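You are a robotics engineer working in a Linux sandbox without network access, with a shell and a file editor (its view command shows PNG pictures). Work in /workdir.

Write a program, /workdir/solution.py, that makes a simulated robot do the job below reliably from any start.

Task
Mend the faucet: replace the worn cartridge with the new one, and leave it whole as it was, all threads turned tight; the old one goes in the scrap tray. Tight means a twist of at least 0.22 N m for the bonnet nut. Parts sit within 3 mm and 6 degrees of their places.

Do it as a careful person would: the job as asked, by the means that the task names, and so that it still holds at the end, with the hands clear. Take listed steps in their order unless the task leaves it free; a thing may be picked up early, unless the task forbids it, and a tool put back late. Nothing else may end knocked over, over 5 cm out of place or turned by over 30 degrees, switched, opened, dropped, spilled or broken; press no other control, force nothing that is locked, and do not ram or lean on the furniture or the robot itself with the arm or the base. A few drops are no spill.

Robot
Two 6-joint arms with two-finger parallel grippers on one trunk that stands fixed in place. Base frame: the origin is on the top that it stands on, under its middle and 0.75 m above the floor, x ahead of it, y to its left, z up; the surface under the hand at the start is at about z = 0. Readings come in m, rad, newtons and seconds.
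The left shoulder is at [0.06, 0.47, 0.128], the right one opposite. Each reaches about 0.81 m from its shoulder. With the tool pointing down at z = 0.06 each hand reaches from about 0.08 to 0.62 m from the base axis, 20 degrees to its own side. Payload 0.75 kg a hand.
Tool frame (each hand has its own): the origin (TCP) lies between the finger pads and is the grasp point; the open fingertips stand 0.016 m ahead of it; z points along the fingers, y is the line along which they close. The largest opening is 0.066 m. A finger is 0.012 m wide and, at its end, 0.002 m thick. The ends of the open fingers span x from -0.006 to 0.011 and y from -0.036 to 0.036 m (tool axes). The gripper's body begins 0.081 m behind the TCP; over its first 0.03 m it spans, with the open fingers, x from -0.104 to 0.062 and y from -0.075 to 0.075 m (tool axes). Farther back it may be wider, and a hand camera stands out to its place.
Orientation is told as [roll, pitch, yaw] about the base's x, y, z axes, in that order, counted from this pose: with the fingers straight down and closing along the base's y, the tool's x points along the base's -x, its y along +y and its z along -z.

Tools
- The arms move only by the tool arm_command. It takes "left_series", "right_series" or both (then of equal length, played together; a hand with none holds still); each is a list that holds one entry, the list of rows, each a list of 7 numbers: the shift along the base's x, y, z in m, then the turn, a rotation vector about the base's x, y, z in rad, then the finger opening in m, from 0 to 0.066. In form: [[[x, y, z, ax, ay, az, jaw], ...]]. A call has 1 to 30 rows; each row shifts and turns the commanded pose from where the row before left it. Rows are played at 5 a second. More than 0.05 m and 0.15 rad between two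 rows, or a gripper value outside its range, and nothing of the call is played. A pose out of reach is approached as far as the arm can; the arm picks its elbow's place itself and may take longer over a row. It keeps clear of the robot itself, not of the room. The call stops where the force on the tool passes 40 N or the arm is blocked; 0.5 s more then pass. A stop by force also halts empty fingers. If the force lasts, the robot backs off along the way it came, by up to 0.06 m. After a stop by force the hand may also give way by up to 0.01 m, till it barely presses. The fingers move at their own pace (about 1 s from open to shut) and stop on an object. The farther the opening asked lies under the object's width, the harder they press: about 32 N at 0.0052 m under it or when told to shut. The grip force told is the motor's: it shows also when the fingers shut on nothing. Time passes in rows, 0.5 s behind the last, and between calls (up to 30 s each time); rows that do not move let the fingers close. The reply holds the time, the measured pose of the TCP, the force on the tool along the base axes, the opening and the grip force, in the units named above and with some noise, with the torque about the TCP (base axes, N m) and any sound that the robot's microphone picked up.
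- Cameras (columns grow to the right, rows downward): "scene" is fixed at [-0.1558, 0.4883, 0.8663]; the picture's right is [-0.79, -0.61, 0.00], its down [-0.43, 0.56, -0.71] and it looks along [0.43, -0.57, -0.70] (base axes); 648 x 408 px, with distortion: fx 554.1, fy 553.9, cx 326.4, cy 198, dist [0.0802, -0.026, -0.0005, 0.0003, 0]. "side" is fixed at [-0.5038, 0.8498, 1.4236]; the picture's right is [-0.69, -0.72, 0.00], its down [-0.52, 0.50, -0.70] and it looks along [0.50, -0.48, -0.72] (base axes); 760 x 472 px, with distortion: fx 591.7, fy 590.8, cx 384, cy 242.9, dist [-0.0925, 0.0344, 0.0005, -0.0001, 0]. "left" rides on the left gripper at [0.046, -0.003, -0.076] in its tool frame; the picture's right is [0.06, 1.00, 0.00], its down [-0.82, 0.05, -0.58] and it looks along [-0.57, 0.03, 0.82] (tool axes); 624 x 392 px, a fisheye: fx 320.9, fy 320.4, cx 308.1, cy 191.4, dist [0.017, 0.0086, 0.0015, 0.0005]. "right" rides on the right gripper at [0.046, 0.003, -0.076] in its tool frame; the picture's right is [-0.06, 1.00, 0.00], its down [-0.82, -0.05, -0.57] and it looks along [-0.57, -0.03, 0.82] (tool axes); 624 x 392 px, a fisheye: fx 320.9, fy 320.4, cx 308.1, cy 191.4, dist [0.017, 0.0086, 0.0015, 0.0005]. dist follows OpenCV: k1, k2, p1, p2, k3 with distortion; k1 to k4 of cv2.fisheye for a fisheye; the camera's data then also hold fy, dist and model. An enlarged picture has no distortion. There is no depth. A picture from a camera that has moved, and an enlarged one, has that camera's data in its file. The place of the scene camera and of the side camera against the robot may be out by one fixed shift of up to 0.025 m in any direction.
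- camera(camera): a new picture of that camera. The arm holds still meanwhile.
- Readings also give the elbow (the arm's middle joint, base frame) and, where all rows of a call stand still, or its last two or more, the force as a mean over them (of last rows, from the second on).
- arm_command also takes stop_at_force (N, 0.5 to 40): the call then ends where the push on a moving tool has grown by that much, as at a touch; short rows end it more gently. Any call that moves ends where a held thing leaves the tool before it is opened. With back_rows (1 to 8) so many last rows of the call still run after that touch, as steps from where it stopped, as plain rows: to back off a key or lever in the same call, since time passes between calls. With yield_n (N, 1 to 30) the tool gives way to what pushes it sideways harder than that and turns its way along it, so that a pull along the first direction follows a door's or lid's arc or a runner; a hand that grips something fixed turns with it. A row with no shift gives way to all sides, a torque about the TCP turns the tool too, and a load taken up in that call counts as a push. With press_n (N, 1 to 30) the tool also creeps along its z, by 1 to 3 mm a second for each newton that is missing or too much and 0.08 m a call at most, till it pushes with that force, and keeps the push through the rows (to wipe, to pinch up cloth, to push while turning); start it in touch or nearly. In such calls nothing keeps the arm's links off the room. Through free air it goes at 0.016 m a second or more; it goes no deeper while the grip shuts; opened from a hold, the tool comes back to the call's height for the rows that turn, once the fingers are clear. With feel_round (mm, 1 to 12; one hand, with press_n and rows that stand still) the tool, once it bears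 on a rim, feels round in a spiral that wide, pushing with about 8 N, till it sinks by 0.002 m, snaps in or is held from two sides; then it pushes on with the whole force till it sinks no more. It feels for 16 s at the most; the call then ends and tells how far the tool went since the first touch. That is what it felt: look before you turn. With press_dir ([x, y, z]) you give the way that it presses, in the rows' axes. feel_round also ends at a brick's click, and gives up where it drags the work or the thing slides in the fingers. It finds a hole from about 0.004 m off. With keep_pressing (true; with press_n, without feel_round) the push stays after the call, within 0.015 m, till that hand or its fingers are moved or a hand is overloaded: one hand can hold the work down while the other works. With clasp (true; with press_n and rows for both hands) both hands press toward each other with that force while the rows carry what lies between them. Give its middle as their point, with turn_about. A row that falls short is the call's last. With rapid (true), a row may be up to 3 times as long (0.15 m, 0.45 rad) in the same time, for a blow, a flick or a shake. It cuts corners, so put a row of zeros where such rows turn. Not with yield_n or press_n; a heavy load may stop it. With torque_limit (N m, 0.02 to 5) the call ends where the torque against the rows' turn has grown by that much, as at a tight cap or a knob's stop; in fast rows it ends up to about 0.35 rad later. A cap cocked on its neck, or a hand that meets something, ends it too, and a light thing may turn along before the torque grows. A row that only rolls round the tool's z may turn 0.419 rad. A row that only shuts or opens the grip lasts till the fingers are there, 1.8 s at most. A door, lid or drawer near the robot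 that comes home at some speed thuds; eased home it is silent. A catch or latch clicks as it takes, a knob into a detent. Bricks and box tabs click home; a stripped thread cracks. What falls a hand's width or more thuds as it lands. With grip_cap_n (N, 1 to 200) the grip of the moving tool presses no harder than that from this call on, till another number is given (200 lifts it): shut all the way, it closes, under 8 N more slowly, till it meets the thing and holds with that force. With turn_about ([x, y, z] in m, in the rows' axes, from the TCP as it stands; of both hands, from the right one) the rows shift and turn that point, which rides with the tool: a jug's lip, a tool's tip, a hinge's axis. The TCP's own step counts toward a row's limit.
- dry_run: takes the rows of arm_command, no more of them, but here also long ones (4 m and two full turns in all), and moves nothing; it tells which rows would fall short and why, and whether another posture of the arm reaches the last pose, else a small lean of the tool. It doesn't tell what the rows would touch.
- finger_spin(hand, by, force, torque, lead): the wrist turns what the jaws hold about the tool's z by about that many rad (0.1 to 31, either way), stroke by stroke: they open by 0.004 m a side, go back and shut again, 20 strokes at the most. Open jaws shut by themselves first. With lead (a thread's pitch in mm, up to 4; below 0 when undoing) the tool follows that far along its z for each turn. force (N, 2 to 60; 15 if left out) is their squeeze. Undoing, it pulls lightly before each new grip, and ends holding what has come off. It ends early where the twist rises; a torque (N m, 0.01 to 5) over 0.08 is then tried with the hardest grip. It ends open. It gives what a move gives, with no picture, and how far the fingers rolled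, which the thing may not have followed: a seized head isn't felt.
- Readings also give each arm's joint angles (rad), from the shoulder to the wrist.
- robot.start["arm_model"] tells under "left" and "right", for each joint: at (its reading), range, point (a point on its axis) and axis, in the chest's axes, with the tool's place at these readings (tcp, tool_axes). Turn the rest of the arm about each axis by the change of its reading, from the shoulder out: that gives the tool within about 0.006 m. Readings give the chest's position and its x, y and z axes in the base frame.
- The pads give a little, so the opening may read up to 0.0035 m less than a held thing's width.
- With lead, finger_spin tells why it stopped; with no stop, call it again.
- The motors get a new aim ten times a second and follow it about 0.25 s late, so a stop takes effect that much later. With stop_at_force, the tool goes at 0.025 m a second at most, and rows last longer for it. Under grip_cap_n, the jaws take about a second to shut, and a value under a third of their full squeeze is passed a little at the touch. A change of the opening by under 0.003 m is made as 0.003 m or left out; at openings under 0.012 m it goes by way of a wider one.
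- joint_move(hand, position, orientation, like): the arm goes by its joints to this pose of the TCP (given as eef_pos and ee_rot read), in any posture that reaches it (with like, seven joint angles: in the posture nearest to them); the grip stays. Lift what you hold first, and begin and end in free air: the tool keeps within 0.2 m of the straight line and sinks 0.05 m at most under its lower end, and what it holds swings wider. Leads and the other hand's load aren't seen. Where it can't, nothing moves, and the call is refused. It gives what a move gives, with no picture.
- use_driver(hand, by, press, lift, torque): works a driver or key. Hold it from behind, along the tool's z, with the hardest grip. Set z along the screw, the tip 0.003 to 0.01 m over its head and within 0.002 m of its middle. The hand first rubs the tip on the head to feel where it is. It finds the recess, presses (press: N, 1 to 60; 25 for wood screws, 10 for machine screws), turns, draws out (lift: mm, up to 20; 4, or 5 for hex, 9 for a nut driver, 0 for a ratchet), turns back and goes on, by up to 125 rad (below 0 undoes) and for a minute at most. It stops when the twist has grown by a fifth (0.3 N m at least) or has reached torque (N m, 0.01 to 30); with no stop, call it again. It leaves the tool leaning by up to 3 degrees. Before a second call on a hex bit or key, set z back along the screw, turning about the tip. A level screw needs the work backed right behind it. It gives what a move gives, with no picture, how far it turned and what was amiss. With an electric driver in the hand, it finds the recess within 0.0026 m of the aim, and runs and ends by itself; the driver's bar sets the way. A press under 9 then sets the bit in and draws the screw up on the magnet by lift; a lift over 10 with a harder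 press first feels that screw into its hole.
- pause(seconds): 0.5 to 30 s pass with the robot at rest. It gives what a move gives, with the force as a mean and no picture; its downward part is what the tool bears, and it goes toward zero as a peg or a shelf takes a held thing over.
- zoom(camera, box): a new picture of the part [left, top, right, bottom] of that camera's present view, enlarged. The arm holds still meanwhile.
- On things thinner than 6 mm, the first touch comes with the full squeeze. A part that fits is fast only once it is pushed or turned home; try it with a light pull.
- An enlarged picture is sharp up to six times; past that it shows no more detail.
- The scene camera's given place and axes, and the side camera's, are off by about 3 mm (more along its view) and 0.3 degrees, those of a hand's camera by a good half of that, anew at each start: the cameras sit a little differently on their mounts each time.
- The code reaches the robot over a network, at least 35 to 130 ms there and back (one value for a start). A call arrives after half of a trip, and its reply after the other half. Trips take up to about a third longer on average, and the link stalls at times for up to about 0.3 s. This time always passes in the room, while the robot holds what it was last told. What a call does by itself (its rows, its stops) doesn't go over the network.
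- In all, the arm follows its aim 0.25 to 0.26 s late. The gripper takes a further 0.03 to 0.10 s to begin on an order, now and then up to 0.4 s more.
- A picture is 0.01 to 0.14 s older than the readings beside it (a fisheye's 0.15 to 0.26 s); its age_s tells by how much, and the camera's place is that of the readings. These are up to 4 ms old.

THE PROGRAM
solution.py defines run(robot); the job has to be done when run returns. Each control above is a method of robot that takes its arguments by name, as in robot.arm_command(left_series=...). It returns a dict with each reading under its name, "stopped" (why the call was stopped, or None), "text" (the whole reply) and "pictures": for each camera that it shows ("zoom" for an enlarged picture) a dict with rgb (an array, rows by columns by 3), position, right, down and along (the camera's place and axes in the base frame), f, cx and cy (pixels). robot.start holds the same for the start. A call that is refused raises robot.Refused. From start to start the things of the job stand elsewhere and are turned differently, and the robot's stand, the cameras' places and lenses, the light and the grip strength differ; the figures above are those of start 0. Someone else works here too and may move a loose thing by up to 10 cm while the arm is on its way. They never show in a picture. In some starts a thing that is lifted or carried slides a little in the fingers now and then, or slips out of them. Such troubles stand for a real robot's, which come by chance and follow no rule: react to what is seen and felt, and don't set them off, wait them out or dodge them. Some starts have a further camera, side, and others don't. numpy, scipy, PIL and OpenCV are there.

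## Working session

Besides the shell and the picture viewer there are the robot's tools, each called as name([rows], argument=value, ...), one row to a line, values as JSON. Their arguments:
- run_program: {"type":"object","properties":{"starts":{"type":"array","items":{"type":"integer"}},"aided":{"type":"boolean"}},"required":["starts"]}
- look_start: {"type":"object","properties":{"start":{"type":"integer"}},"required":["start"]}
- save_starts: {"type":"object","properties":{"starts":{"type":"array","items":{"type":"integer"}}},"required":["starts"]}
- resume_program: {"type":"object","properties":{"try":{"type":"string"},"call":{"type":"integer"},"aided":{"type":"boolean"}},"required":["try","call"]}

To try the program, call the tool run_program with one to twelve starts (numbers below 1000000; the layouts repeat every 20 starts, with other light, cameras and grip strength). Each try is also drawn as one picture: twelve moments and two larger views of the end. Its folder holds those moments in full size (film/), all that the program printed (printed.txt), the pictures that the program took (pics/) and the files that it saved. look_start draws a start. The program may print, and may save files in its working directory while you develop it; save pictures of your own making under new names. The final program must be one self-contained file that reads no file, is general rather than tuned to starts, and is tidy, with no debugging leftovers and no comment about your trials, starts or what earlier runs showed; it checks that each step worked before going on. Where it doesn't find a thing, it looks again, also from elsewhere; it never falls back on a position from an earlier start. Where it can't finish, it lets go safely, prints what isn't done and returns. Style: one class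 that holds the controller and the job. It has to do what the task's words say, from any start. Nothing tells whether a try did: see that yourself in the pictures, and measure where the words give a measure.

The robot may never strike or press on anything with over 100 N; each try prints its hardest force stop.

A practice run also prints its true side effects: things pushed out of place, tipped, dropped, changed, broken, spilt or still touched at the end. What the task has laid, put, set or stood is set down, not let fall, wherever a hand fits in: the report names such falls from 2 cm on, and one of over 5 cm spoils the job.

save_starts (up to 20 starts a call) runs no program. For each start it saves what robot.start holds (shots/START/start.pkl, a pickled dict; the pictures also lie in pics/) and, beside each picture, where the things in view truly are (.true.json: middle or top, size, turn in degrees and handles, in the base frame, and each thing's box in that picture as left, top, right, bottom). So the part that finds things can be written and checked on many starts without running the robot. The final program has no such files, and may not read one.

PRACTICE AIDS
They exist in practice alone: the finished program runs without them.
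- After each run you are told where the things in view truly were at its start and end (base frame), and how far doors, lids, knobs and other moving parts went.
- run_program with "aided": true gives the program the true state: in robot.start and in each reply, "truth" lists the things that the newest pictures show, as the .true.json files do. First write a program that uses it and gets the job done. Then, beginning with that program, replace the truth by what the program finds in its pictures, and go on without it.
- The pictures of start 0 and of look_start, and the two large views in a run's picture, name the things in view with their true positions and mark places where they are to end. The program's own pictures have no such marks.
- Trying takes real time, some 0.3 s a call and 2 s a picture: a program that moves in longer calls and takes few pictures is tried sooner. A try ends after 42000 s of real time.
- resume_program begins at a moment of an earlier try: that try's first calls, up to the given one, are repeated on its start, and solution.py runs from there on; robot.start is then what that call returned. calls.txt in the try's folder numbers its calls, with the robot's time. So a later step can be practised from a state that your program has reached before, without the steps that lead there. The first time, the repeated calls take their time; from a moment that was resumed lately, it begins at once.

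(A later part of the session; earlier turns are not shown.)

```bash
cd /workdir; sed -n 1,420p sol.py
```

```text
"""Replaces the cartridge of a mixer faucet, guided by the two hand cameras.

A survey of the table calibrates both arms and finds the things by matching their edges. Lever, dome, nut and
worn cartridge come off in turn, and the new cartridge, nut, dome and lever go on. A part that slips or is moved
is sought again, and righted by passing it from hand to hand.
"""
import functools
import itertools

import cv2
import numpy as np
from scipy.spatial.transform import Rotation

SIDE = {"left": 1, "right": -1}
OTHER = {"left": "right", "right": "left"}
DOWN = np.diag([-1.0, 1.0, -1.0])
UP = np.array([0.0, 0.0, 1.0])
JOINTS = [0, 1, 3, 4, 5, 6]
OPEN = 0.066

# Survey stations: x, distance to the hand's own side, z, turn inward and lean in degrees.
STATIONS = [(0.15, 0.32, 0.28, 0, -15), (0.22, 0.24, 0.24, 10, 25), (0.31, 0.32, 0.25, 55, 0),
            (0.24, 0.22, 0.29, 95, 0), (0.04, 0.25, 0.24, 105, 0), (0.14, 0.2, 0.26, 175, 0),
            (0.32, 0.12, 0.23, 120, 0), (0.31, 0.09, 0.23, 45, 0), (0.19, 0.08, 0.25, 5, 0),
            (0.24, 0.07, 0.23, -40, 0), (0.27, 0.13, 0.27, -90, 0)]


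def rot(vector):
    return cv2.Rodrigues(np.asarray(vector, float))[0]


def rotvec(matrix):
    return Rotation.from_matrix(matrix).as_rotvec()


def facing(yaw, lean=0.0):
    """Tool axes with the fingers down and the camera looking along yaw."""
    return rot([0, 0, yaw]) @ rot([0, -lean, 0]) @ DOWN


def unit(vectors):
    return vectors / (np.linalg.norm(vectors, axis=-1, keepdims=True) + 1e-12)


def lattice(reach, step, dimensions=2):
    """Shifts on a square grid about zero."""
    line = np.arange(-round(reach / step), round(reach / step) + 1) * step
    return np.pad(list(itertools.product(line, repeat=dimensions)), ((0, 0), (0, 3 - dimensions)))


def box_lines(back, front, side, height):
    """The upper edges of a box, and the lower ones with the way that their faces look."""
    corners = [(back, -side), (front, -side), (front, side), (back, side)]
    pairs = list(zip(corners, corners[1:] + corners, [(0, -1, 0), (1, 0, 0), (0, 1, 0), (-1, 0, 0)]))
    return [((*a, height), (*b, height)) for a, b, _ in pairs] + [((*a, 0), (*b, 0), way) for a, b, way in pairs]


@functools.lru_cache
def ring_edge(radius, z, x=0.0, y=0.0):
    """Points and directions along a level circle."""
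    angle = np.linspace(0, 2 * np.pi, int(16 + radius * 1600), endpoint=False)
    outward = np.c_[np.cos(angle), np.sin(angle), 0 * angle]
    return radius * outward + [x, y, z], np.cross(UP, outward)


@functools.lru_cache
def line_edge(start, end):
    """Points and directions along a straight line."""
    span = np.subtract(end, start)
    count = int(np.linalg.norm(span) / 0.004) + 2
    return start + np.outer((np.arange(count) + 0.5) / count, span), np.tile(unit(span), (count, 1))


def heading(axes):
    return np.arctan2(-axes[0, 1], axes[1, 1])


def wrap(angle):
    return (angle + np.pi) % (2 * np.pi) - np.pi


def stacked(*levels):
    """One shape made of several, each raised by a height."""
    whole = dict(levels[0][0], rings=[], solids=[], screens=[], lines=[], boxes=[], under=[])
    for shape, z in levels:
        whole["rings"] += [(radius, height + z, *middle) for radius, height, *middle in shape.get("rings", [])]
        for kind in ("solids", "screens"):
            whole[kind] += [(radius, low + z, high + z) for radius, low, high in shape.get(kind, [])]
        for kind in ("lines", "boxes"):
            whole[kind] += [(a + z * UP, b + z * UP, *way) for a, b, *way in shape.get(kind, [])]
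    return whole


def hull(part, margin=0.0):
    """Points that span a part."""
    circle = np.array([rot(angle * UP)[:, 0] for angle in np.arange(0, 6.3, 0.4)])
    points = [(radius + margin) * circle + z * UP
              for radius, *ends in part["solids"] + part.get("screens", []) for z in ends]
    return np.concatenate(points + [1.7 * margin * circle + end for line in part.get("lines", []) for end in line[:2]])


def gap(shape, points):
    """How far points, given in a shape's own axes, stay clear of it."""
    radial, z = np.hypot(points[..., 0], points[..., 1]), points[..., 2]
    gaps = np.ones(z.shape)
    for radius, low, high in shape.get("solids", []) + shape.get("screens", []):
        gaps = np.minimum(gaps, np.max([radial - radius, low - z, z - high], 0))
    for low, high in shape.get("boxes", []):
        gaps = np.minimum(gaps, np.maximum(low - points, points - high).max(-1))
    return gaps.min(-1)


def gripper(part):
    """The hand as boxes and as points, with all the room that its fingers sweep in closing on a part."""
    inner = part["solids"][0][0]
    boxes = [((-0.035, -0.075, -0.12), (0.035, 0.075, -0.075)), ((-0.104, -0.04, -0.18), (0.062, 0.04, -0.08))]
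    for back in np.arange(0, 0.08, 0.01):
        half, outer = 0.007 + 0.22 * back, min(0.04 + 0.7 * back, 0.075)
        boxes += [((-half, low, 0.006 - back), (half, high, 0.016 - back))
                  for low, high in ((inner, outer), (-outer, -inner))]
    points = [itertools.product(*(np.linspace(a, b, int((b - a) / (0.01 - 0.2 * high[2])) + 2)
                                  for a, b in zip(low, high))) for low, high in boxes]
    return {"boxes": boxes}, np.array(list(itertools.chain(*points)))


def rests(name, up):
    """Whether a part rests by itself on the flat when this, in its own axes, is the way up."""
    return abs(up[2]) > 0.99 or abs(up[2]) < 0.12 and (name != "lever" or abs(up[0] - DROOP) < 0.11)


def penalty(clearance):
    return (np.maximum(0.007 - clearance, 0) / 0.003) ** 2


PLATE = [(0.029, 0.064), (0.029, -0.05), (0.02, -0.07), (0, -0.078), (-0.02, -0.07), (-0.029, -0.05),
         (-0.029, 0.064), (-0.017, 0.076), (0.017, 0.076)]
BODY = {"lines": box_lines(-0.100, 0.0448, 0.0897, 0.0235)
        + [((*a, 0.03), (*b, 0.03)) for a, b in zip(PLATE, PLATE[1:] + PLATE)],
        "rings": [(0.027, 0.088), (0.0207, 0.0985), (0.0184, 0.0985)],
        "screens": [(0.028, 0.03, 0.088), (0.021, 0.088, 0.098)],
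        "boxes": [((-0.1, -0.09, 0), (0.045, 0.09, 0.0235)), ((-0.029, -0.078, 0), (0.029, 0.076, 0.03)),
                  ((-0.105, -0.014, 0.045), (0, 0.014, 0.095))],
        "colour": "wood", "patch": (-0.045, 0.024, 0.07), "turns": 72}
TRAY = {"lines": box_lines(-0.05, 0.05, 0.06, 0.025),
        "boxes": [((x - 0.003, -0.06, 0), (x + 0.003, 0.06, 0.025)) for x in (-0.05, 0.05)]
        + [((-0.05, y - 0.003, 0), (0.05, y + 0.003, 0.025)) for y in (-0.06, 0.06)],
        "colour": "red", "patch": (0, 0.015, 0.052), "turns": 36}
MAST = {"solids": [(0.048, 0, 0.09), (0.04, 0.09, 1)]}
CARTRIDGE = {"rings": [(0.0172, 0.043), (0.0115, 0.043), (0.0113, 0.0575), (0.004, 0.0575), (0.0037, 0.0755)],
             "solids": [(0.0175, 0, 0.043), (0.0115, 0.043, 0.0575), (0.004, 0.0575, 0.0755)],
             "under": [(0.0176, z) for z in (0, 0.0036, 0.007, 0.0107, 0.014)], "waist": 0.026,
             "seat": 0.066, "grip": 0.063, "width": 0.0225, "guided": 0.027, "clear": 0.04, "push": 30}
PARTS = {
    "worn cartridge": dict(CARTRIDGE, colour="other", patch=(0, 0.03, 0.02)),
    "new cartridge": dict(CARTRIDGE, colour="blue", patch=(0, 0.03, 0.018), sink=0.003),
    "nut": {"rings": [(0.0238, 0.022), (0.012, 0.0225)], "solids": [(0.0245, 0, 0.022)],
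            "under": [(0.0243, 0), (0.021, 0)], "waist": 0.011,
            "seat": 0.090, "grip": 0.022, "width": 0.0482, "guided": 0.003, "clear": 0.055, "push": 12,
            "colour": "brass", "patch": (0, 0.02, 0.025)},
    "dome": {"rings": [(0.026, 0.0298), (0.0123, 0.033)], "solids": [(0.028, 0, 0.028)],
             "under": [(0.028, 0), (0.026, 0)], "waist": 0.014,
             "seat": 0.088, "grip": 0.024, "width": 0.055, "guided": 0.003, "clear": 0.06, "push": 14,
             "colour": "other", "patch": (0, 0.025, 0.028)},
    "lever": {"rings": [(0.0171, 0.026), (0.0027, 0.0275, 0, 0.005), (0.0027, 0.0275, 0, -0.005)],
              "lines": [((-0.022, 0.0096 * y, root), (-0.07, 0.0065 * y, root + 0.009), (0, 0.3 * y, z), (0, y, z / 2))
                        for y in (1, -1) for root, z in ((0.025, 1), (0.0198, -1))],
              "boxes": [((-0.04, -0.01, 0.018), (0, 0.01, 0.029)), ((-0.074, -0.008, 0.022), (-0.04, 0.008, 0.034))],
              "solids": [(0.02, 0, 0.021)], "screens": [(0.0171, 0.021, 0.026)], "turns": 72,
              "under": [(0.02, 0), (0.0056, 0)], "lying": [(0.02, 0), (0.0171, 0.0272)], "waist": 0.008,
              "seat": 0.126, "grip": 0.019, "width": 0.0393, "guided": 0.01, "clear": 0.024, "push": 13,
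              "colour": "other", "patch": (-0.01, 0.025, 0.024)}}
# Ways to hold a part across its waist, as tool axes in the part's own axes: 12 tilts by 24 yaws, from above first.
GRIPS = np.array([facing(yaw, tilt) for tilt in np.radians(np.arange(0, 360, 30))
                  for yaw in np.radians(np.arange(0, 360, 15))])
WAIST_AHEAD = 0.011
DROOP = 0.17  # of the handle, when the lever lies on its side
MEETING = np.array([0.28, 0.0, 0.29])
TRANSIT = 0.2
THREAD, PITCH = 0.006, 0.002
GOOD_FIT, FAINT_FIT = 0.23, 0.17
TRAY_FLOOR = 0.004
CELL = 0.004
TABLE = np.dstack(np.meshgrid(np.arange(-0.2, 0.62, CELL), np.arange(-0.62, 0.62, CELL), [0.0], indexing="ij"))


class Mender:
    def __init__(self, robot):
        self.robot = robot
        self.now = robot.start
        self.chain = {}
        for hand in SIDE:
            model = robot.start["arm_model"][hand]
            chest = np.array(robot.start["chest position"])
            self.chain[hand] = (np.array(model["at"])[JOINTS], unit(np.array(model["axis"])[JOINTS]),
                                np.array(model["point"])[JOINTS] + chest, np.array(model["tcp"]) + chest,
                                Rotation.from_matrix(np.array(model["tool_axes"]).T).as_matrix())
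        # Per hand: six joint offsets, then the shift and turn of the camera on its mount.
        self.error = {hand: np.zeros(12) for hand in SIDE}
        self.height_error = {hand: 0.0 for hand in SIDE}
        self.aim = {hand: self.reading(hand) for hand in SIDE}
        self.jaw = {hand: OPEN for hand in SIDE}
        self.clear, self.table_tone = {}, {}
        self.fitted = ["worn cartridge", "nut", "dome", "lever"]
        self.places = {name: (None, 0.0) for name in ("faucet", "scrap tray", "new cartridge")}
        self.held = {}
        self.slack = dict.fromkeys(PARTS, 0.0)
        self.first_views, self.views, self.edge_maps, self.room = [], [], [], {}
        self.stale = self.elsewhere = self.snapped = False
        self.refitted, self.tried_grips = [], []

    # ---- kinematics ----

    def forward(self, hand, angles):
        """TCP, tool axes and Jacobian at these joint angles."""
        at, axes, points, tcp, tool = self.chain[hand]
        turn, shift, moved_axes, moved_points = np.eye(3), np.zeros(3), [], []
        for axis, point, change in zip(axes, points, angles - at):
            moved_axes.append(turn @ axis)
            moved_points.append(turn @ point + shift)
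            step = rot(axis * change)
            shift = shift + turn @ (point - step @ point)
            turn = turn @ step
        place = turn @ tcp + shift
        return place, turn @ tool, np.vstack([np.cross(moved_axes, place - moved_points).T, np.transpose(moved_axes)])

    def inverse(self, hand, place, axes, seed=None):
        angles = np.array(self.now[hand + "_joint angles"])[JOINTS] if seed is None else np.array(seed)
        for _ in range(40):
            here, turn, jacobian = self.forward(hand, angles)
            miss = np.r_[place - here, rotvec(axes @ turn.T)]
            if np.abs(miss).max() < 1e-6:
                break
            step = np.linalg.solve(jacobian.T @ jacobian + 1e-5 * np.eye(6), jacobian.T @ miss)
            angles += step * min(1.0, 0.4 / np.abs(step).max())
        return angles

    def posture(self, hand, place, axes):
        """Joint angles for a pose that lies well within the arm's range, else None."""
        seed = [-SIDE[hand] * self.bearing(hand, place)[0], 0.3, 1.4, 0.0, 1.4,
                SIDE[hand] * self.wrist(hand, place, axes)]
        angles = wrap(self.inverse(hand, place, axes, seed))
        low, high = np.array(self.robot.start["arm_model"][hand]["range"])[JOINTS].T
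        within = (angles > low + [0.1, 0.1, 0.45, 0.1, 0.1, 0.15]).all() and (angles < high - 0.15).all()
        return angles if within and np.linalg.norm(self.forward(hand, angles)[0] - place) < 0.001 else None

    def reading(self, hand):
        axes = Rotation.from_euler("xyz", self.now[hand + "_ee_rot"]).as_matrix() @ DOWN
        return np.array(self.now[hand + "_eef_pos"]), axes

    def corrected(self, hand, angles):
        place, axes, _ = self.forward(hand, angles + self.error[hand][:6])
        return place - self.height_error[hand] * UP, axes

    def pose(self, hand):
        """Where the tool truly is."""
        return self.corrected(hand, self.inverse(hand, *self.reading(hand)))

    def as_read(self, hand, place, axes):
        """What the readings will tell when the tool truly has this pose."""
        angles = self.inverse(hand, place + self.height_error[hand] * UP, axes)
        return self.forward(hand, angles - self.error[hand][:6])[:2]

    # ---- motion ----

    def play(self, hand, shift=(0, 0, 0), turn=(0, 0, 0), rows=1, rest=0, **options):
        """Shifts and turns the commanded pose in equal rows."""
        shift, turn = np.asarray(shift, float), np.asarray(turn, float)
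        series = [[*map(float, np.r_[shift, turn] / rows), self.jaw[hand]]] * rows
        series += [[0.0] * 6 + [self.jaw[hand]]] * rest
        self.aim[hand] = self.aim[hand][0] + shift, rot(turn) @ self.aim[hand][1]
        for first in range(0, len(series), 30):
            self.now = self.robot.arm_command(**{hand + "_series": [series[first:first + 30]]}, **options)
            self.snapped |= "snap" in self.now["text"]
            if self.now["stopped"] or "out of reach" in self.now["text"]:
                self.aim[hand] = self.reading(hand)
            if self.now["stopped"]:
                break
        if hand in self.held:
            name = self.held[hand][0]
            empty = self.now[hand + "_opening"] < PARTS[name]["width"] - 0.008
            if empty or "left the tool" in (self.now["stopped"] or ""):
                del self.held[hand]
                self.lose(name, "slipped out of the fingers")
        return self.now["stopped"]

    def move(self, hand, place, axes, speed=0.03, rest=0):
        """Changes the command by what lies between the tool and its goal."""
        here, now_axes = self.reading(hand)
        goal, goal_axes = self.as_read(hand, np.asarray(place, float), axes)
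        shift, turn = goal - here, rotvec(goal_axes @ now_axes.T)
        rows = int(max(np.linalg.norm(shift) / speed, np.linalg.norm(turn) / 0.14)) + 1
        if self.play(hand, shift, turn, rows, rest):
            raise RuntimeError(f"the {hand} hand was stopped on its way")

    def swing(self, hand, place, axes):
        """Goes by the joints to a pose in free air, however far the wrist has to turn."""
        angles = self.posture(hand, place, axes)
        if angles is None:
            raise RuntimeError(f"the {hand} arm has no posture for this")
        self.now = self.robot.joint_move(hand=hand, position=place.tolist(), like=np.insert(angles, 2, 0).tolist(),
                                         orientation=Rotation.from_matrix(axes @ DOWN).as_euler("xyz").tolist())
        self.aim[hand] = place, axes
        self.move(hand, place, axes, rest=2)

    def stand_aside(self, hand):
        self.travel(hand, np.array([0.24, 0.48 * SIDE[hand], 0.28]), facing(0))

    def wrist(self, hand, place=None, axes=None):
        """How far the hand is turned counterclockwise from the line of its arm."""
        place, axes = self.pose(hand) if place is None else (place, axes)
        return wrap(heading(axes) - self.bearing(hand, place)[0])

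    def shoulder(self, hand):
        return self.chain[hand][2][1]

    def bearing(self, hand, place):
        offset = place - self.shoulder(hand)
        return np.arctan2(offset[1], offset[0]), np.hypot(*offset[:2])

    def reach(self, hand, height, lean=0.0):
        """How far from its shoulder the tool gets at this height, with the elbow still bent."""
        rise = height + 0.2 * np.cos(lean) - self.shoulder(hand)[2]
        return np.sqrt(0.592 ** 2 - rise ** 2) + 0.2 * np.sin(lean)

    def least_lean(self, hand, place):
        distance = self.bearing(hand, place)[1]
        return next((lean for lean in np.radians(np.arange(0, 50, 3)) if self.reach(hand, 0.19, lean) > distance), 0.9)

    def force(self, hand, way=UP):
        return self.now[hand + "_ft_force"] @ way

    def steer(self, hand, goal, axes, step, way=UP):
        """One step up or down a line toward a goal, with most of the side error taken out."""
        here, turn = self.pose(hand)
        ahead = (goal - here) @ way
        self.move(hand, here + 0.65 * (goal - here - ahead * way) + np.clip(ahead, -step, step) * way,
                  rot(0.6 * rotvec(axes @ turn.T)) @ turn, speed=0.004)

    def descend(self, hand, goal, axes, way=UP):
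        """Goes straight down a line to a goal by the readings; False if the tool comes to bear on something."""
        forces = []
        for _ in range(70):
            left = (self.pose(hand)[0] - goal) @ way
            if left < 0.001:
                return True
            self.steer(hand, goal, axes, 0.003 if left < 0.015 else 0.006, way)
            forces.append(self.force(hand, way))
            if forces[-1] > np.clip(np.median(forces) + 6, 11, 20):
                break
        return False

    def approach(self, hand, goal, axes, way=UP):
        """Takes the open fingers to a grip, anew from a little back if they end beside it; whether they got there."""
        for count in range(3):
            left = (self.pose(hand)[0] - goal) @ way
            back = goal + (max(left, 0.0) + 0.008) * way
            for step in range(7) if count or left < 0.004 else ():
                if step < 2 or (back - self.pose(hand)[0]) @ way > 0.006:
                    self.steer(hand, back, axes, 0.004 if step else 0.008, way)
            self.descend(hand, goal, axes, way)
            miss = self.pose(hand)[0] - goal
            note("miss", (axes.T @ miss * 1000).round(1))
            if miss @ way < 0.004 and abs(miss @ axes[:, 0]) < 0.0018:
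                break
        return miss @ way < 0.004 and abs(miss @ axes[:, 0]) < 0.005

    def travel(self, hand, goal, axes):
        """Up to the transit height, across, and down to the goal."""
        here, turn = self.pose(hand)
        far, swing = np.linalg.norm((goal - here)[:2]) > 0.02, self.wrist(hand, goal, axes) - self.wrist(hand)
        if (far or abs(swing) > 0.3) and here[2] < TRANSIT - 0.015:
            self.move(hand, [*here[:2], TRANSIT + 0.005], turn)
        if abs(swing) > 1.8:
            self.roll(hand, swing - np.sign(swing))
        if (far or abs(swing) > 0.3) and goal[2] < TRANSIT - 0.02:
            self.move(hand, [*goal[:2], TRANSIT], axes)
        self.move(hand, goal, axes, rest=1)

    def grip(self, hand, opening):
        self.jaw[hand] = opening
        self.play(hand)
        return self.now[hand + "_opening"]

    def roll(self, hand, angle, rise=0.0, pace=0.14, **options):
        """Turns the last joint alone; a positive angle is counterclockwise from above."""
        return self.play(hand, rise * UP, -angle * self.aim[hand][1][:, 2], int(abs(angle) / pace) + 1, **options)

    # ---- cameras ----

    def look(self, hand):
        picture = self.robot.camera(camera=hand)["pictures"][hand]
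        place, axes = self.reading(hand)
        camera_axes = Rotation.from_matrix(np.array([picture[k] for k in ("right", "down", "along")]).T).as_matrix()
        view = {"hand": hand, "rgb": picture["rgb"], "angles": self.inverse(hand, place, axes),
                "mount": (axes.T @ (picture["position"] - place), axes.T @ camera_axes),
                "focus": np.array([picture["f"], picture["fy"]]), "centre": np.array([picture["cx"], picture["cy"]]),
                "dist": [float(k) for k in picture["dist"]], "clear": self.clear.get(hand), "edges": {}}
        if hand in self.held:
            self.check_hold(view)
        return view

    def camera_pose(self, view):
        error = self.error[view["hand"]]
        place, axes = self.corrected(view["hand"], view["angles"])
        return place + axes @ (view["mount"][0] + error[6:9]), axes @ rot(error[9:]) @ view["mount"][1]

    @staticmethod
    def pixels(view, points):
        """Fisheye projection of points given in the camera's own axes."""
        x, y, z = points[..., 0], points[..., 1], points[..., 2]
        radius = np.sqrt(x * x + y * y) + 1e-9
        angle = np.arctan2(radius, z)
        square, k = angle * angle, view["dist"]
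        scale = angle / radius * (1 + square * (k[0] + square * (k[1] + square * (k[2] + square * k[3]))))
        (fx, fy), (cx, cy) = view["focus"].tolist(), view["centre"].tolist()
        return np.stack([x * scale * fx + cx, y * scale * fy + cy], -1)

    def project(self, view, points):
        place, axes = self.camera_pose(view)
        return self.pixels(view, (points - place) @ axes)
```

```bash
cd /workdir; sed -n 420,900p sol.py
```

```text
        return self.pixels(view, (points - place) @ axes)

    @staticmethod
    def rays(view, pixels):
        flat = (pixels - view["centre"]) / view["focus"]
        angles = np.linspace(0, 1.5, 600)
        bent = angles * np.polyval(np.r_[view["dist"][::-1], 1], angles ** 2)
        angle = np.interp(np.linalg.norm(flat, axis=-1), bent, angles)[..., None]
        return np.concatenate([unit(flat) * np.sin(angle), np.cos(angle)], -1)

    def calibrate(self, views):
        """Fits the joint offsets and camera mounts so that the rays of matched features meet."""
        sift = cv2.SIFT_create(1200, contrastThreshold=0.015, enable_precise_upscale=True)
        features, matches = [], []
        for view in views:
            keys, marks = sift.detectAndCompute(cv2.cvtColor(view["rgb"], cv2.COLOR_RGB2GRAY), None)
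            spots = np.array([key.pt for key in keys])
            features.append((spots, np.sqrt(marks / marks.sum(1, keepdims=True)), self.rays(view, spots)))
        for (i, a), (j, b) in itertools.combinations(enumerate(features), 2):
            distance = 2 - 2 * a[1] @ b[1].T
            best, second = np.partition(distance, 1, axis=1)[:, :2].T
            partner = distance.argmin(1)
            good = (best < 0.55 * second) & (np.linalg.norm(a[0] - b[0][partner], axis=1) > 6)
            matches.append((np.full(good.sum(), i), np.full(good.sum(), j), a[2][good], b[2][partner[good]]))
        first, second, rays_a, rays_b = map(np.concatenate, zip(*matches))

        def misses(error):
            self.error = dict(zip(SIDE, error.reshape(2, 12)))
            places, axes = map(np.array, zip(*map(self.camera_pose, views)))
            a, b = np.einsum("nij,nj->ni", axes[first], rays_a), np.einsum("nij,nj->ni", axes[second], rays_b)
            base = places[second] - places[first]
            scale = np.sqrt((np.cross(a, base) ** 2).sum(1) + (np.cross(b, base) ** 2).sum(1))
            return views[0]["focus"][0] * (np.cross(a, b) * base).sum(1) / scale

        prior = np.tile(np.r_[0.03, 0.01, 0.01, 0.06, 0.03, 0.06, [0.002] * 3, [0.003] * 3], 2) ** -2
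        error = np.zeros(24)
        for width in np.repeat([12, 5, 2, 1, 0.5, 0.3], 3):
            miss = misses(error)
            weight = 1 / (1 + (miss / width) ** 2) ** 2 / (3 * width) ** 2
            slope = np.array([(misses(error + step) - miss) / 1e-6 for step in np.eye(24) * 1e-6])
            error = error - np.linalg.solve(slope * weight @ slope.T + np.diag(prior),
                                            slope @ (weight * miss) + prior * error)
        agreeing = np.abs(misses(error)) < 0.7
        hands = np.array([view["hand"] for view in views])
        return min(agreeing[(hands[first] == hand) & (hands[second] == hand)].sum() for hand in SIDE)

    # ---- shape matching ----

    def edge_map(self, view, blur):
        """Thin edges as vectors at twice their angle, spread by blur pixels; kept for the latest views only."""
        maps = view["edges"]
        if not maps:
            smooth = cv2.GaussianBlur(np.log(view["rgb"].astype(np.float32) + 25), (0, 0), 0.9)
            gx, gy = (cv2.Sobel(smooth, -1, *way, scale=0.125) for way in ((1, 0), (0, 1)))
            size = np.sqrt((gx * gx + gy * gy).sum(2)) + 1e-6
            gain = (size / cv2.dilate(size, np.ones((3, 3)))) ** 2 / (size * (size + 0.04))
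            if "changed" in view:
                gain *= cv2.dilate(view["changed"], np.ones((9, 9)))
            maps[0] = np.dstack([(gx * gx - gy * gy).sum(2) * gain, 2 * (gx * gy).sum(2) * gain])
            self.edge_maps.append(maps)
            if len(self.edge_maps) > len(STATIONS):
                self.edge_maps.pop(0).clear()
        if blur not in maps:
            maps[blur] = cv2.GaussianBlur(maps[0], (0, 0), blur) * (1 + blur ** 2) ** 0.5
        return maps[blur]

    @staticmethod
    def sample(image, pixels):
        if not pixels.size:
            return np.zeros(pixels.shape[:2] + image.shape[2:])
        return cv2.remap(image, np.ascontiguousarray(pixels, np.float32), None, cv2.INTER_LINEAR)

    @staticmethod
    def outline(shape, eye, up):
        """Points and directions of the edges that an eye can see; eye and up are given in the shape's own axes.

        Chrome that lies on its side mirrors the table, and shows the edges of its upper face alone.
        """
        bearing, distance = np.arctan2(eye[1], eye[0]), np.hypot(*eye[:2])
        from_below, lying = bool(eye[2] < 0.4 * distance), "lying" in shape and abs(up[1]) > 0.85
        rings = shape["lying"] if lying else shape.get("rings", []) + shape.get("under", []) * from_below
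        edges = [ring_edge(*ring) for ring in rings]
        for radius, low, high in shape.get("solids", []):
            for sign in (1, -1) if distance > 1.15 * radius and not lying else ():
                angle = bearing + sign * np.arccos(radius / distance)
                edges.append(line_edge(*((radius * np.cos(angle), radius * np.sin(angle), z) for z in (low, high))))
        for start, end, *outward in shape.get("lines", []):
            if not outward or (outward @ (eye - start)).max() > 0.01:
                edges.append(line_edge(tuple(start), tuple(end)))
        points, ways = map(np.concatenate, zip(*edges))
        seen, ray = (points[:, 1] * up[1] > 0.005) | (not lying), eye - points
        for radius, low, high in shape.get("solids", []) + shape.get("screens", []):
            enter, leave = np.sort(([[low + 3e-4], [high - 3e-4]] - points[:, 2]) / ray[:, 2], 0).clip(0)
            nearest = -(points[:, :2] * ray[:, :2]).sum(1) / ((ray[:, :2] ** 2).sum(1) + 1e-12)
            closest = points[:, :2] + ray[:, :2] * np.clip(nearest, enter, leave)[:, None]
            seen &= (leave <= enter) | (np.linalg.norm(closest, axis=1) > radius - 3e-4)
        return points[seen], ways[seen]

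    def sight(self, shape, view, place, axes, eye=None):
        """Edge points of a shape at this pose, as offsets from its place, with their normals in the picture."""
        eye, eye_axes = eye or self.camera_pose(view)
        points, ways = self.outline(shape, axes.T @ (eye - place), axes[2])
        points, ways = points @ axes.T, ways @ axes.T
        pixels = self.pixels(view, (place + points - eye) @ eye_axes)
        along = unit(self.pixels(view, (place + points + 1e-4 * ways - eye) @ eye_axes) - pixels)
        inside = self.sample(view["clear"], pixels[None])[0] > 0.99
        return points[inside], pixels[inside], along[inside, ::-1] * [1, -1]

    def strength(self, view, pixels, normals, blur):
        edges = self.sample(self.edge_map(view, blur), pixels)
        return edges[..., 0] * (normals[:, 0] ** 2 - normals[:, 1] ** 2) + edges[..., 1] * 2 * normals.prod(1)

    def scan(self, shape, views, place, axes, shifts, blur):
        """Mean edge strength of the shape at each of these shifts from a pose."""
        total, count = np.zeros(len(shifts)), 30
        for view in views:
            eye, eye_axes = self.camera_pose(view)
            points, _, normals = self.sight(shape, view, place, axes, (eye, eye_axes))
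            if len(points):
                seen, moves = ((eye_axes.T @ spans.T).astype(np.float32) for spans in (place + points - eye, shifts))
                pixels = self.pixels(view, np.moveaxis(seen[:, None] + moves[..., None], 0, -1))
                total += self.strength(view, pixels, normals, blur).sum(1)
                count += len(points)
        return total / count

    def refine(self, shape, views, place, axes, free, frame=np.eye(3)):
        """Pulls the shape's edges onto those in the pictures; free gives the play of the three shifts and turns."""
        offsets, gone = np.arange(-5, 5.1, 0.5), np.zeros(6)
        prior = np.diag((np.array(free) + 1e-7) ** -2)
        eyes = [self.camera_pose(view) for view in views]
        for width in (3, 2, 1.5, 1.2, 1, 1):
            matrix, vector = prior.copy(), -prior @ gone
            for view, eye in zip(views, eyes):
                points, pixels, normals = self.sight(shape, view, place, axes, eye)
                if not len(points):
                    continue
                profile = self.strength(view, pixels + offsets[:, None, None] * normals, normals, 0).clip(0) ** 3
                profile *= np.exp(-0.5 * (offsets / width) ** 2)[:, None]
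                weight = profile.sum(0) / (profile.sum(0) + 0.4) / width ** 2
                miss = offsets @ profile / (profile.sum(0) + 1e-9)
                steps = np.concatenate([frame.T[:, None] + 0 * points, np.cross(frame.T[:, None], points)])
                moved = self.pixels(view, (place + points + 1e-5 * steps - eye[0]) @ eye[1])
                slope = ((moved - pixels) * normals).sum(2) / 1e-5
                matrix += 0.2 * slope * weight @ slope.T
                vector += 0.3 * slope @ (weight * miss)
            step = np.linalg.solve(matrix, vector)
            place, axes, gone = place + frame @ step[:3], rot(frame @ step[3:]) @ axes, gone + step
        return place, axes, self.scan(shape, views, place, axes, np.zeros((1, 3)), 0.7)[0]

    def colour(self, view, name):
        """Where the picture has this colour, judged against the colour of the table."""
        tone = np.log(cv2.blur(view["rgb"], (3, 3)) + 8.0) - np.log(self.table_tone[view["hand"]] + 8.0)
        red, yellow, light = tone[..., 0] - tone[..., 1], tone[..., 1] - tone[..., 2], tone[..., 1]
        table = (abs(red) < 0.06) & (abs(yellow) < 0.09) & (light > -0.55) & (light < 0.3)
        grey = (red + yellow < -0.04) & (red + yellow > -0.5) & (light < -0.4) & (light > -1.3)
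        return {"table": table, "grey": grey, "other": ~table & ~grey,
                "wood": (red > 0.08) & (red < 0.55) & (yellow > 0.08) & (yellow < 0.7),
                "red": (red > 0.5) & (yellow < 0.3), "blue": red + yellow < -0.55,
                "brass": (yellow > 0.45) & (red < 0.55)}[name].astype(np.float32)

    def news(self, old, new):
        """A view that keeps only the edges where it differs from an earlier one from the same station."""
        eye, axes = self.camera_pose(new)
        rays = self.rays(new, np.dstack(np.indices(new["clear"].shape)[::-1])) @ axes.T
        pixels = self.project(old, eye + rays * ((eye[2] - 0.02) / np.maximum(-rays[..., 2:], 0.2)))
        before, after = (np.log(cv2.blur(rgb, (3, 3)).astype(np.float32) + 25)
                         for rgb in (self.sample(old["rgb"], pixels), new["rgb"]))
        after, near = after - np.median(after - before), np.ones((5, 5))
        changed = np.maximum(after - cv2.dilate(before, near), cv2.erode(before, near) - after).max(2) > 0.2
        changed &= self.sample(old["clear"], pixels) > 0.99
        return dict(new, changed=changed.astype(np.uint8), edges={})

    def plan_view(self, views, marks, height):
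        """Per table cell, the share of pictures that have a mark there at this height."""
        votes, shown = np.zeros((2, *TABLE.shape[:2]), np.float32)
        for view, mark in zip(views, marks):
            pixels = self.project(view, TABLE + height * UP)
            steep = unit(self.camera_pose(view)[0] - TABLE)[..., 2]
            weight = (self.sample(view["clear"], pixels) > 0.99) * (steep > 0.45) * steep ** 2
            votes += weight * self.sample(mark, pixels)
            shown += weight
        return votes / (shown + 0.1)

    def share(self, views, colour, height):
        return self.plan_view(views, [self.colour(view, colour) for view in views], height)

    @staticmethod
    def patches(share, radius):
        """The places of the patches of about this radius, the clearest first."""
        middle, surround = (cv2.GaussianBlur(share, (0, 0), width * radius / CELL) for width in (0.6, 1.2))
        rank = middle - 0.8 * surround
        peaks = (rank == cv2.dilate(rank, np.ones((11, 11)))) & (rank > 0.04)
        return TABLE[peaks][np.argsort(-rank[peaks])]

    def match(self, shape, views, place, yaws, reach):
        """The best fit of an upright shape within reach of a place: place, yaw and edge strength."""
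        near = np.median([np.linalg.norm(self.camera_pose(view)[0] - place) for view in views])
        shifts = lattice(reach, max(near / 110, reach / 9))
        scores = np.array([self.scan(shape, views, place, rot(yaw * UP), shifts, 2) for yaw in yaws])
        fits = []
        for best in np.argsort(-scores.ravel())[:3]:
            turn, shift = np.unravel_index(best, scores.shape)
            free = [0.004, 0.004, shape.get("sink", 0.001), 0, 0, 0.1 * ("turns" in shape)]
            fits.append(self.refine(shape, views, place + shifts[shift], rot(yaws[turn] * UP), free))
        place, axes, score = max(fits, key=lambda fit: fit[2])
        return place, heading(axes), score

    def best_views(self, shape, views, place):
        return sorted(views, key=lambda view: -len(self.sight(shape, view, place, np.eye(3))[0])
                      / np.linalg.norm(self.camera_pose(view)[0] - place))[:4]

    def search(self, shape, views, near=None):
        """The best fit of an upright shape among the patches of its colour on the table."""
        ahead, height, radius = shape["patch"]
        patches = self.patches(self.share(views, shape["colour"], height), radius)
        if near is not None:
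            patches = patches[np.linalg.norm(patches - near, axis=1) < 0.17]
        fits = [(None, 0.0, 0.0)]
        for patch in patches[:12]:
            best = self.best_views(shape, views, patch)
            shifts, tries = lattice(0.024, 0.004), []
            for yaw in np.arange(shape.get("turns", 1)) * np.radians(5):
                origin = patch - ahead * rot(yaw * UP)[:, 0]
                scores = self.scan(shape, best, origin, rot(yaw * UP), shifts, 3)
                tries.append((scores.max(), yaw, origin + shifts[scores.argmax()]))
            for _, yaw, origin in sorted(tries, key=lambda entry: -entry[0])[:4]:
                fits.append(self.match(shape, best, origin, [yaw], 0.006))
        return max(fits, key=lambda fit: fit[2])

    def on_seat(self, name, place, turn):
        offset = place - self.places["faucet"][0] - PARTS[name]["seat"] * UP
        return np.hypot(*offset[:2]) < 0.005 and offset[2] > -0.006 and turn[2, 2] > 0.985

    def possible(self, name, place, turn):
        """Whether a part can have this pose: on its seat, or borne by something and outside faucet and table."""
        faucet, yaw = self.places["faucet"]
        points = (place - faucet + hull(PARTS[name]) @ turn.T) @ rot(yaw * UP)
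        off_axis = np.hypot(*(place - faucet + PARTS[name]["waist"] * turn[:, 2])[:2])
        borne = points[:, 2].min() < 0.04 or off_axis < 0.025 or bool(self.held)
        outside = points[:, 2].min() > -0.012 and gap(self.shape("faucet"), points) > -0.007
        return borne and outside or self.on_seat(name, place, turn)

    def settle(self, name, views, poses, shifts, keep, play=0.15):
        """Shifts each pose to where the part fits best, and refines the best few: place, axes and edge strength."""
        def ranked(fits):
            return sorted(((*pose, score * self.possible(name, *pose)) for *pose, score in fits),
                          key=lambda fit: -fit[2])

        scans = [self.scan(PARTS[name], views, *pose, shifts, 2) for pose in poses]
        tries = ranked((place + shifts[scan.argmax()], axes, scan.max()) for (place, axes), scan in zip(poses, scans))
        return ranked(self.refine(PARTS[name], views, *fit[:2], [0.004] * 3 + [play] * 3) for fit in tries[:keep])

    def locate(self, name, views, spot):
        """The best fit of a part at a spot; an attitude in which it has to lean on something counts less."""
        part, waist, lever = PARTS[name], PARTS[name]["waist"] * UP, name == "lever"
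        leans, found = [rot(0.25 * turn) for turn in lattice(1, 1, 3)], []
        for roll in np.radians(np.arange(0, 360 if lever else 181, 45)):
            pitches = np.array([0, -0.5, 0.5]) - DROOP * np.sin(roll) ** 2 if lever else [0]
            angles = itertools.product([roll], pitches, np.radians(np.arange(0, 360, 9 if lever else 20)))
            turns = Rotation.from_euler("xyz", list(angles)).as_matrix()
            poses = [(spot - turn @ waist * [1, 1, 0] - (hull(part) @ turn[2]).min() * UP, turn) for turn in turns]
            fits = self.settle(name, views, poses, lattice(0.036, 0.004), 5)
            found.append(fits[0])
            for count in (2, 1):
                poses = [(place + (axes - lean @ axes) @ waist, lean @ axes)
                         for place, axes, _ in fits[:count] for lean in leans]
                fits = self.settle(name, views, poses, lattice(0.006, 0.003, 3), 4)
            found.append(fits[0])
        found = [(place, axes, score * (1.0 if rests(name, axes[2]) else 0.75)) for place, axes, score in found]
        note("spot", spot, [(round(np.degrees(np.arccos(f[1][2, 2]))), round(float(f[2]), 2)) for f in found], np.degrees(np.arccos(max(found, key=lambda fit: fit[2])[1][2, 2])), max(f[2] for f in found))
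        return max(found, key=lambda fit: fit[2])

    def study(self, views):
        """Learns the arms' errors, the fingers' place in the pictures and the table's colour."""
        agreeing = self.calibrate(views)
        for hand in SIDE:
            own = [view for view in views if view["hand"] == hand]
            light = np.array([cv2.blur(view["rgb"].max(2), (3, 3)) for view in own])
            clear = np.sort(light, 0)[-2] > 0.6 * np.median(light[:, :100])
            self.clear[hand] = cv2.erode(clear.astype(np.float32), np.ones((7, 7)))
            self.table_tone[hand] = np.median([view["rgb"][:110] for view in own], (0, 1, 2))
            for view in own:
                view["clear"] = self.clear[hand]
        return agreeing

    def survey(self):
        views = []
        for hand in SIDE:
            self.stand_aside(hand)
        for hand, side in SIDE.items():
            for x, y, z, turn, lean in STATIONS:
                place = [x + 0.04 * self.elsewhere, side * y, z + 0.015 * self.elsewhere]
                self.move(hand, place, facing(-side * np.radians(turn), np.radians(lean)), rest=2)
                views.append(self.look(hand))
            self.stand_aside(hand)
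        return views

    def overlook(self, name):
        """Has the next survey taken from other stations."""
        self.stale, self.elsewhere = True, not self.elsewhere
        raise RuntimeError(f"the {name} is not to be seen")

    def seat(self, name):
        return PARTS[name]["seat"] + self.slack[name]

    def shape(self, name):
        if name == "faucet":
            return stacked((BODY, 0), *[(PARTS[part], self.seat(part)) for part in self.fitted])
        return TRAY if name == "scrap tray" else PARTS[name]

    def gauge(self, views):
        """Takes the heights of both hands from the faucet, which stands on the table."""
        faucet = self.shape("faucet")
        place, yaw, score = self.search(dict(faucet, sink=0.01), views)
        if score < FAINT_FIT:
            self.overlook("faucet")
        for hand in SIDE:
            own = [view for view in views if view["hand"] == hand]
            self.height_error[hand] += self.refine(faucet, own, place, rot(yaw * UP), [0.002] * 3 + [0, 0, 0.01])[0][2]
        self.places["faucet"] = place * [1, 1, 0], yaw

    def take_stock(self, views):
        """Finds the things that stand on the table and the free room between them."""
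        self.views = views
        for name in [name for name, known in self.places.items() if known]:
            shape, (place, yaw), score = self.shape(name), self.places[name], 0.0
            if place is not None:
                found, yaw, score = self.match(shape, self.best_views(shape, views, place), place, [yaw], 0.008)
            if score < GOOD_FIT:
                found, yaw, score = self.search(shape, views, place)
            note("stock", name, found, round(yaw, 2), round(score, 2))
            if score > (GOOD_FIT if name in PARTS else FAINT_FIT):
                self.places[name] = found * [1, 1, 0], yaw
            elif name in PARTS:
                self.places[name] = None
            else:
                self.overlook(name)

        def clearance(cells):
            return cv2.distanceTransform(np.pad(cells, 1).astype(np.uint8), cv2.DIST_L2, 5)[1:-1, 1:-1] * CELL

        table, grey = (self.share(views, name, 0.002) > share for name, share in (("table", 0.62), ("grey", 0.4)))
        low = table | grey
        for name, (place, _) in filter(lambda item: item[1], self.places.items()):
            low |= self.distance(place) < {"faucet": 0.145, "scrap tray": 0.09, "lever": 0.08}.get(name, 0.035)
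            if name in PARTS and grey[self.distance(place) < 0.045].mean() > 0.4:
                grey |= self.distance(place) < 0.03
                place[2] = TRAY_FLOOR
        low = cv2.morphologyEx(low.astype(np.uint8), cv2.MORPH_CLOSE, np.ones((5, 5)))
        self.room = {"table": clearance(table), "tray": clearance(grey) - 0.005,
                     "tall": self.room.get("tall", clearance(low))}

    @staticmethod
    def distance(place):
        return np.linalg.norm((TABLE - place)[..., :2], axis=2)

    def parking_spot(self, hand, name):
        """A free place to stand a part, and the yaw of the hand there."""
        flat = np.maximum(self.room["table"], self.room["tray"])
        for other, (place, yaw) in filter(lambda item: item[1], self.places.items()):
            if other in PARTS and other != name:
                flat = np.minimum(flat, self.distance(place) - 0.032)
            if other == "lever" != name:
                flat = np.minimum(flat, self.distance(place - 0.055 * rot(yaw * UP)[:, 0]) - 0.02)
        place, yaw = self.places["faucet"]
        outlet = place - 0.1 * rot(yaw * UP)[:, 0]
        faucet, spout, mast, arm = map(self.distance, (place, outlet, 0, self.shoulder(hand)))
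        margin = np.min([flat - 0.05, self.room["tall"] - 0.09, faucet - 0.145, spout - 0.085, mast - 0.15,
                         arm - 0.21, self.reach(hand, TRANSIT) - arm], 0)
        if name == "lever":
            margin = np.minimum(margin, np.roll(flat, round(0.06 / CELL), 0) - 0.02)
        cell = np.unravel_index((np.minimum(margin, 0.012) - 0.05 * faucet).argmax(), margin.shape)
        note("park", name, round(margin[cell] * 1000))
        return TABLE[cell] + TRAY_FLOOR * UP * (self.room["tray"][cell] > 0)

    def check_hold(self, view):
        """Measures how the part lies in the fingers, and hides both from what else is sought in the picture."""
        hand = view["hand"]
        name, offset, inner = self.held[hand]
        part, (here, axes) = PARTS[name], self.pose(hand)
        bare = dict(view, clear=np.ones_like(view["clear"]))
        shifts = np.concatenate([lattice(0.01, 0.002)[:, [0, 2, 1]] + [0, y, 0] for y in (-0.001, 0, 0.001)]) @ axes.T
        tries = []
        for tilt in np.radians([0, -9, 9, -18, 18]):
            turn = axes @ rot([0, tilt, 0])
            scores = self.scan(part, [bare], here + turn @ offset, turn @ inner, shifts, 3)
            scores -= 4 * np.linalg.norm(shifts, axis=1)
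            tries.append((scores.max(), here + turn @ offset + shifts[scores.argmax()], turn @ inner))
        free = [0.003, 0.001, 0.003, 0.02, 0.08, 0.05 * ("turns" in part)]
        fits = [self.refine(part, [bare], *start, free, axes)
                for _, *start in sorted(tries, key=lambda entry: -entry[0])[:3]]
        place, turn, score = max(fits, key=lambda fit: fit[2] - 6 * np.linalg.norm(fit[0] - here - axes @ offset))
        note("hold", name, ((axes.T @ (place - here) - offset) * 1000).round(1), np.degrees(rotvec(axes.T @ turn @ inner.T)).round(1), round(score, 2))
        if score > GOOD_FIT:
            self.held[hand] = name, offset, inner = name, axes.T @ (place - here), axes.T @ turn
        pixels = self.project(view, here + (offset + hull(part, 0.003) @ inner.T) @ axes.T)
        view["clear"] = cv2.fillConvexPoly(view["clear"].copy(), cv2.convexHull(pixels.astype(np.int32)), 0)
        view["clear"][int(self.project(view, here + 0.014 * axes[:, 2])[1]):] = 0

    def hand_axes(self, hand, name, lean=0.0):
        """The hand's axes over a thing: across the lever's handle, else straight from the shoulder."""
        place, yaw = self.places[name]
        bearing = self.bearing(hand, place)[0]
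        if not lean and (name == "lever" or name == "faucet" and "lever" in self.fitted):
            return facing(yaw if np.cos(yaw - bearing) > -0.85 else yaw + np.pi)
        return facing(bearing, lean)

    def measure(self, name, view, reach):
        """Updates the place of a thing from one picture; False if it is not there."""
        shape, (place, yaw) = self.shape(name), self.places[name]
        yaws = yaw + np.radians([-4, 0, 4] if "turns" in shape else [0])
        found, turn, score = self.match(shape, [view], place, yaws, reach)
        note(name, (found * 1000).round(1), round(np.degrees(turn), 1), round(score, 2))
        if view["hand"] in self.held and abs(wrap(turn - yaw)) < 0.06:
            turn = yaw + wrap(turn - yaw) / 2
        if score > GOOD_FIT:
            self.places[name] = np.r_[found[:2], place[2]], turn
        return score > GOOD_FIT

    def find(self, hand, name, axes):
        """Looks at a thing from close by, past what the hand holds, and measures where it stands."""
        place = self.places[name][0]
        target = place + {"faucet": 0.1, "scrap tray": 0.02}.get(name, PARTS.get(name, {}).get("grip")) * UP
        height = target[2] + 0.065 if name in PARTS else TRANSIT
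        over = target + axes[:, 2] * (height - target[2]) / axes[2, 2]
        if hand in self.held:
            over = min((over + way * axes[:, 1] for way in (-0.06, 0.06)), key=lambda spot: self.bearing(hand, spot)[1])
        self.travel(hand, over, axes)
        view = self.look(hand)
        if not self.measure(name, view, 0.012):
            self.stale = True
            raise RuntimeError(f"the {name} is not where it stood")
        return view

    # ---- handling ----

    def close_on(self, hand, name, place, yaw, axes):
        """Lowers the open fingers round an upright part and grips it."""
        part = PARTS[name]
        goal = place + part["grip"] * UP - 0.012 * np.hypot(*axes[:2, 2]) * axes[:, 2]
        width = self.grip(hand, 0.0) if self.approach(hand, goal, axes) else 0.0
        if abs(width - part["width"]) > 0.002:
            raise RuntimeError(f"the fingers did not close on the {name}")
        here, turn = self.pose(hand)
        return name, turn.T @ (place - here) * [1, 0, 1] + [0, 1, 0] * (turn.T @ (place - goal)), turn.T @ rot(yaw * UP)

    def take(self, hand, name, lean=0.0):
        """Finds a part, on the faucet or standing loose, and grips it."""
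        thing = "faucet" if name in self.fitted else name
        self.find(hand, thing, self.hand_axes(hand, thing, lean))
        place, yaw = self.places[thing]
        place, axes = place + self.seat(name) * UP * (thing == "faucet"), self.hand_axes(hand, thing, lean)
        self.move(hand, place + (PARTS[name]["grip"] + 0.035) * UP - 0.012 * np.sin(lean) * axes[:, 2], axes)
        return self.close_on(hand, name, place, yaw, axes)

    def hand_for(self, hand, place, yaw):
        """The tool pose that stands the held part upright at a place; a round part takes the yaw that suits the arm."""
        name, offset, inner = self.held[hand]
        if "turns" not in PARTS[name]:
            yaw = self.bearing(hand, place)[0] - heading(inner.T)
        axes = rot(yaw * UP) @ inner.T
        return place - axes @ offset, axes

    def relieve(self, hand):
        """Takes the push off what the hand bears on."""
        for _ in range(10):
            if self.force(hand) < 5:
                break
            self.play(hand, np.clip(self.force(hand) / 5000, 0.0015, 0.004) * UP)

    def let_go(self, hand):
        self.relieve(hand)
        here, axes = self.pose(hand)
        self.held.pop(hand, None)
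        self.grip(hand, OPEN)
        for _ in range(4):
            self.steer(hand, here + 0.05 * UP, axes, 0.011)

    def set_down(self, hand, place):
        name = self.held[hand][0]
        yaw = next(yaw for yaw in (0.0, 0.6, -0.6, np.pi)
```

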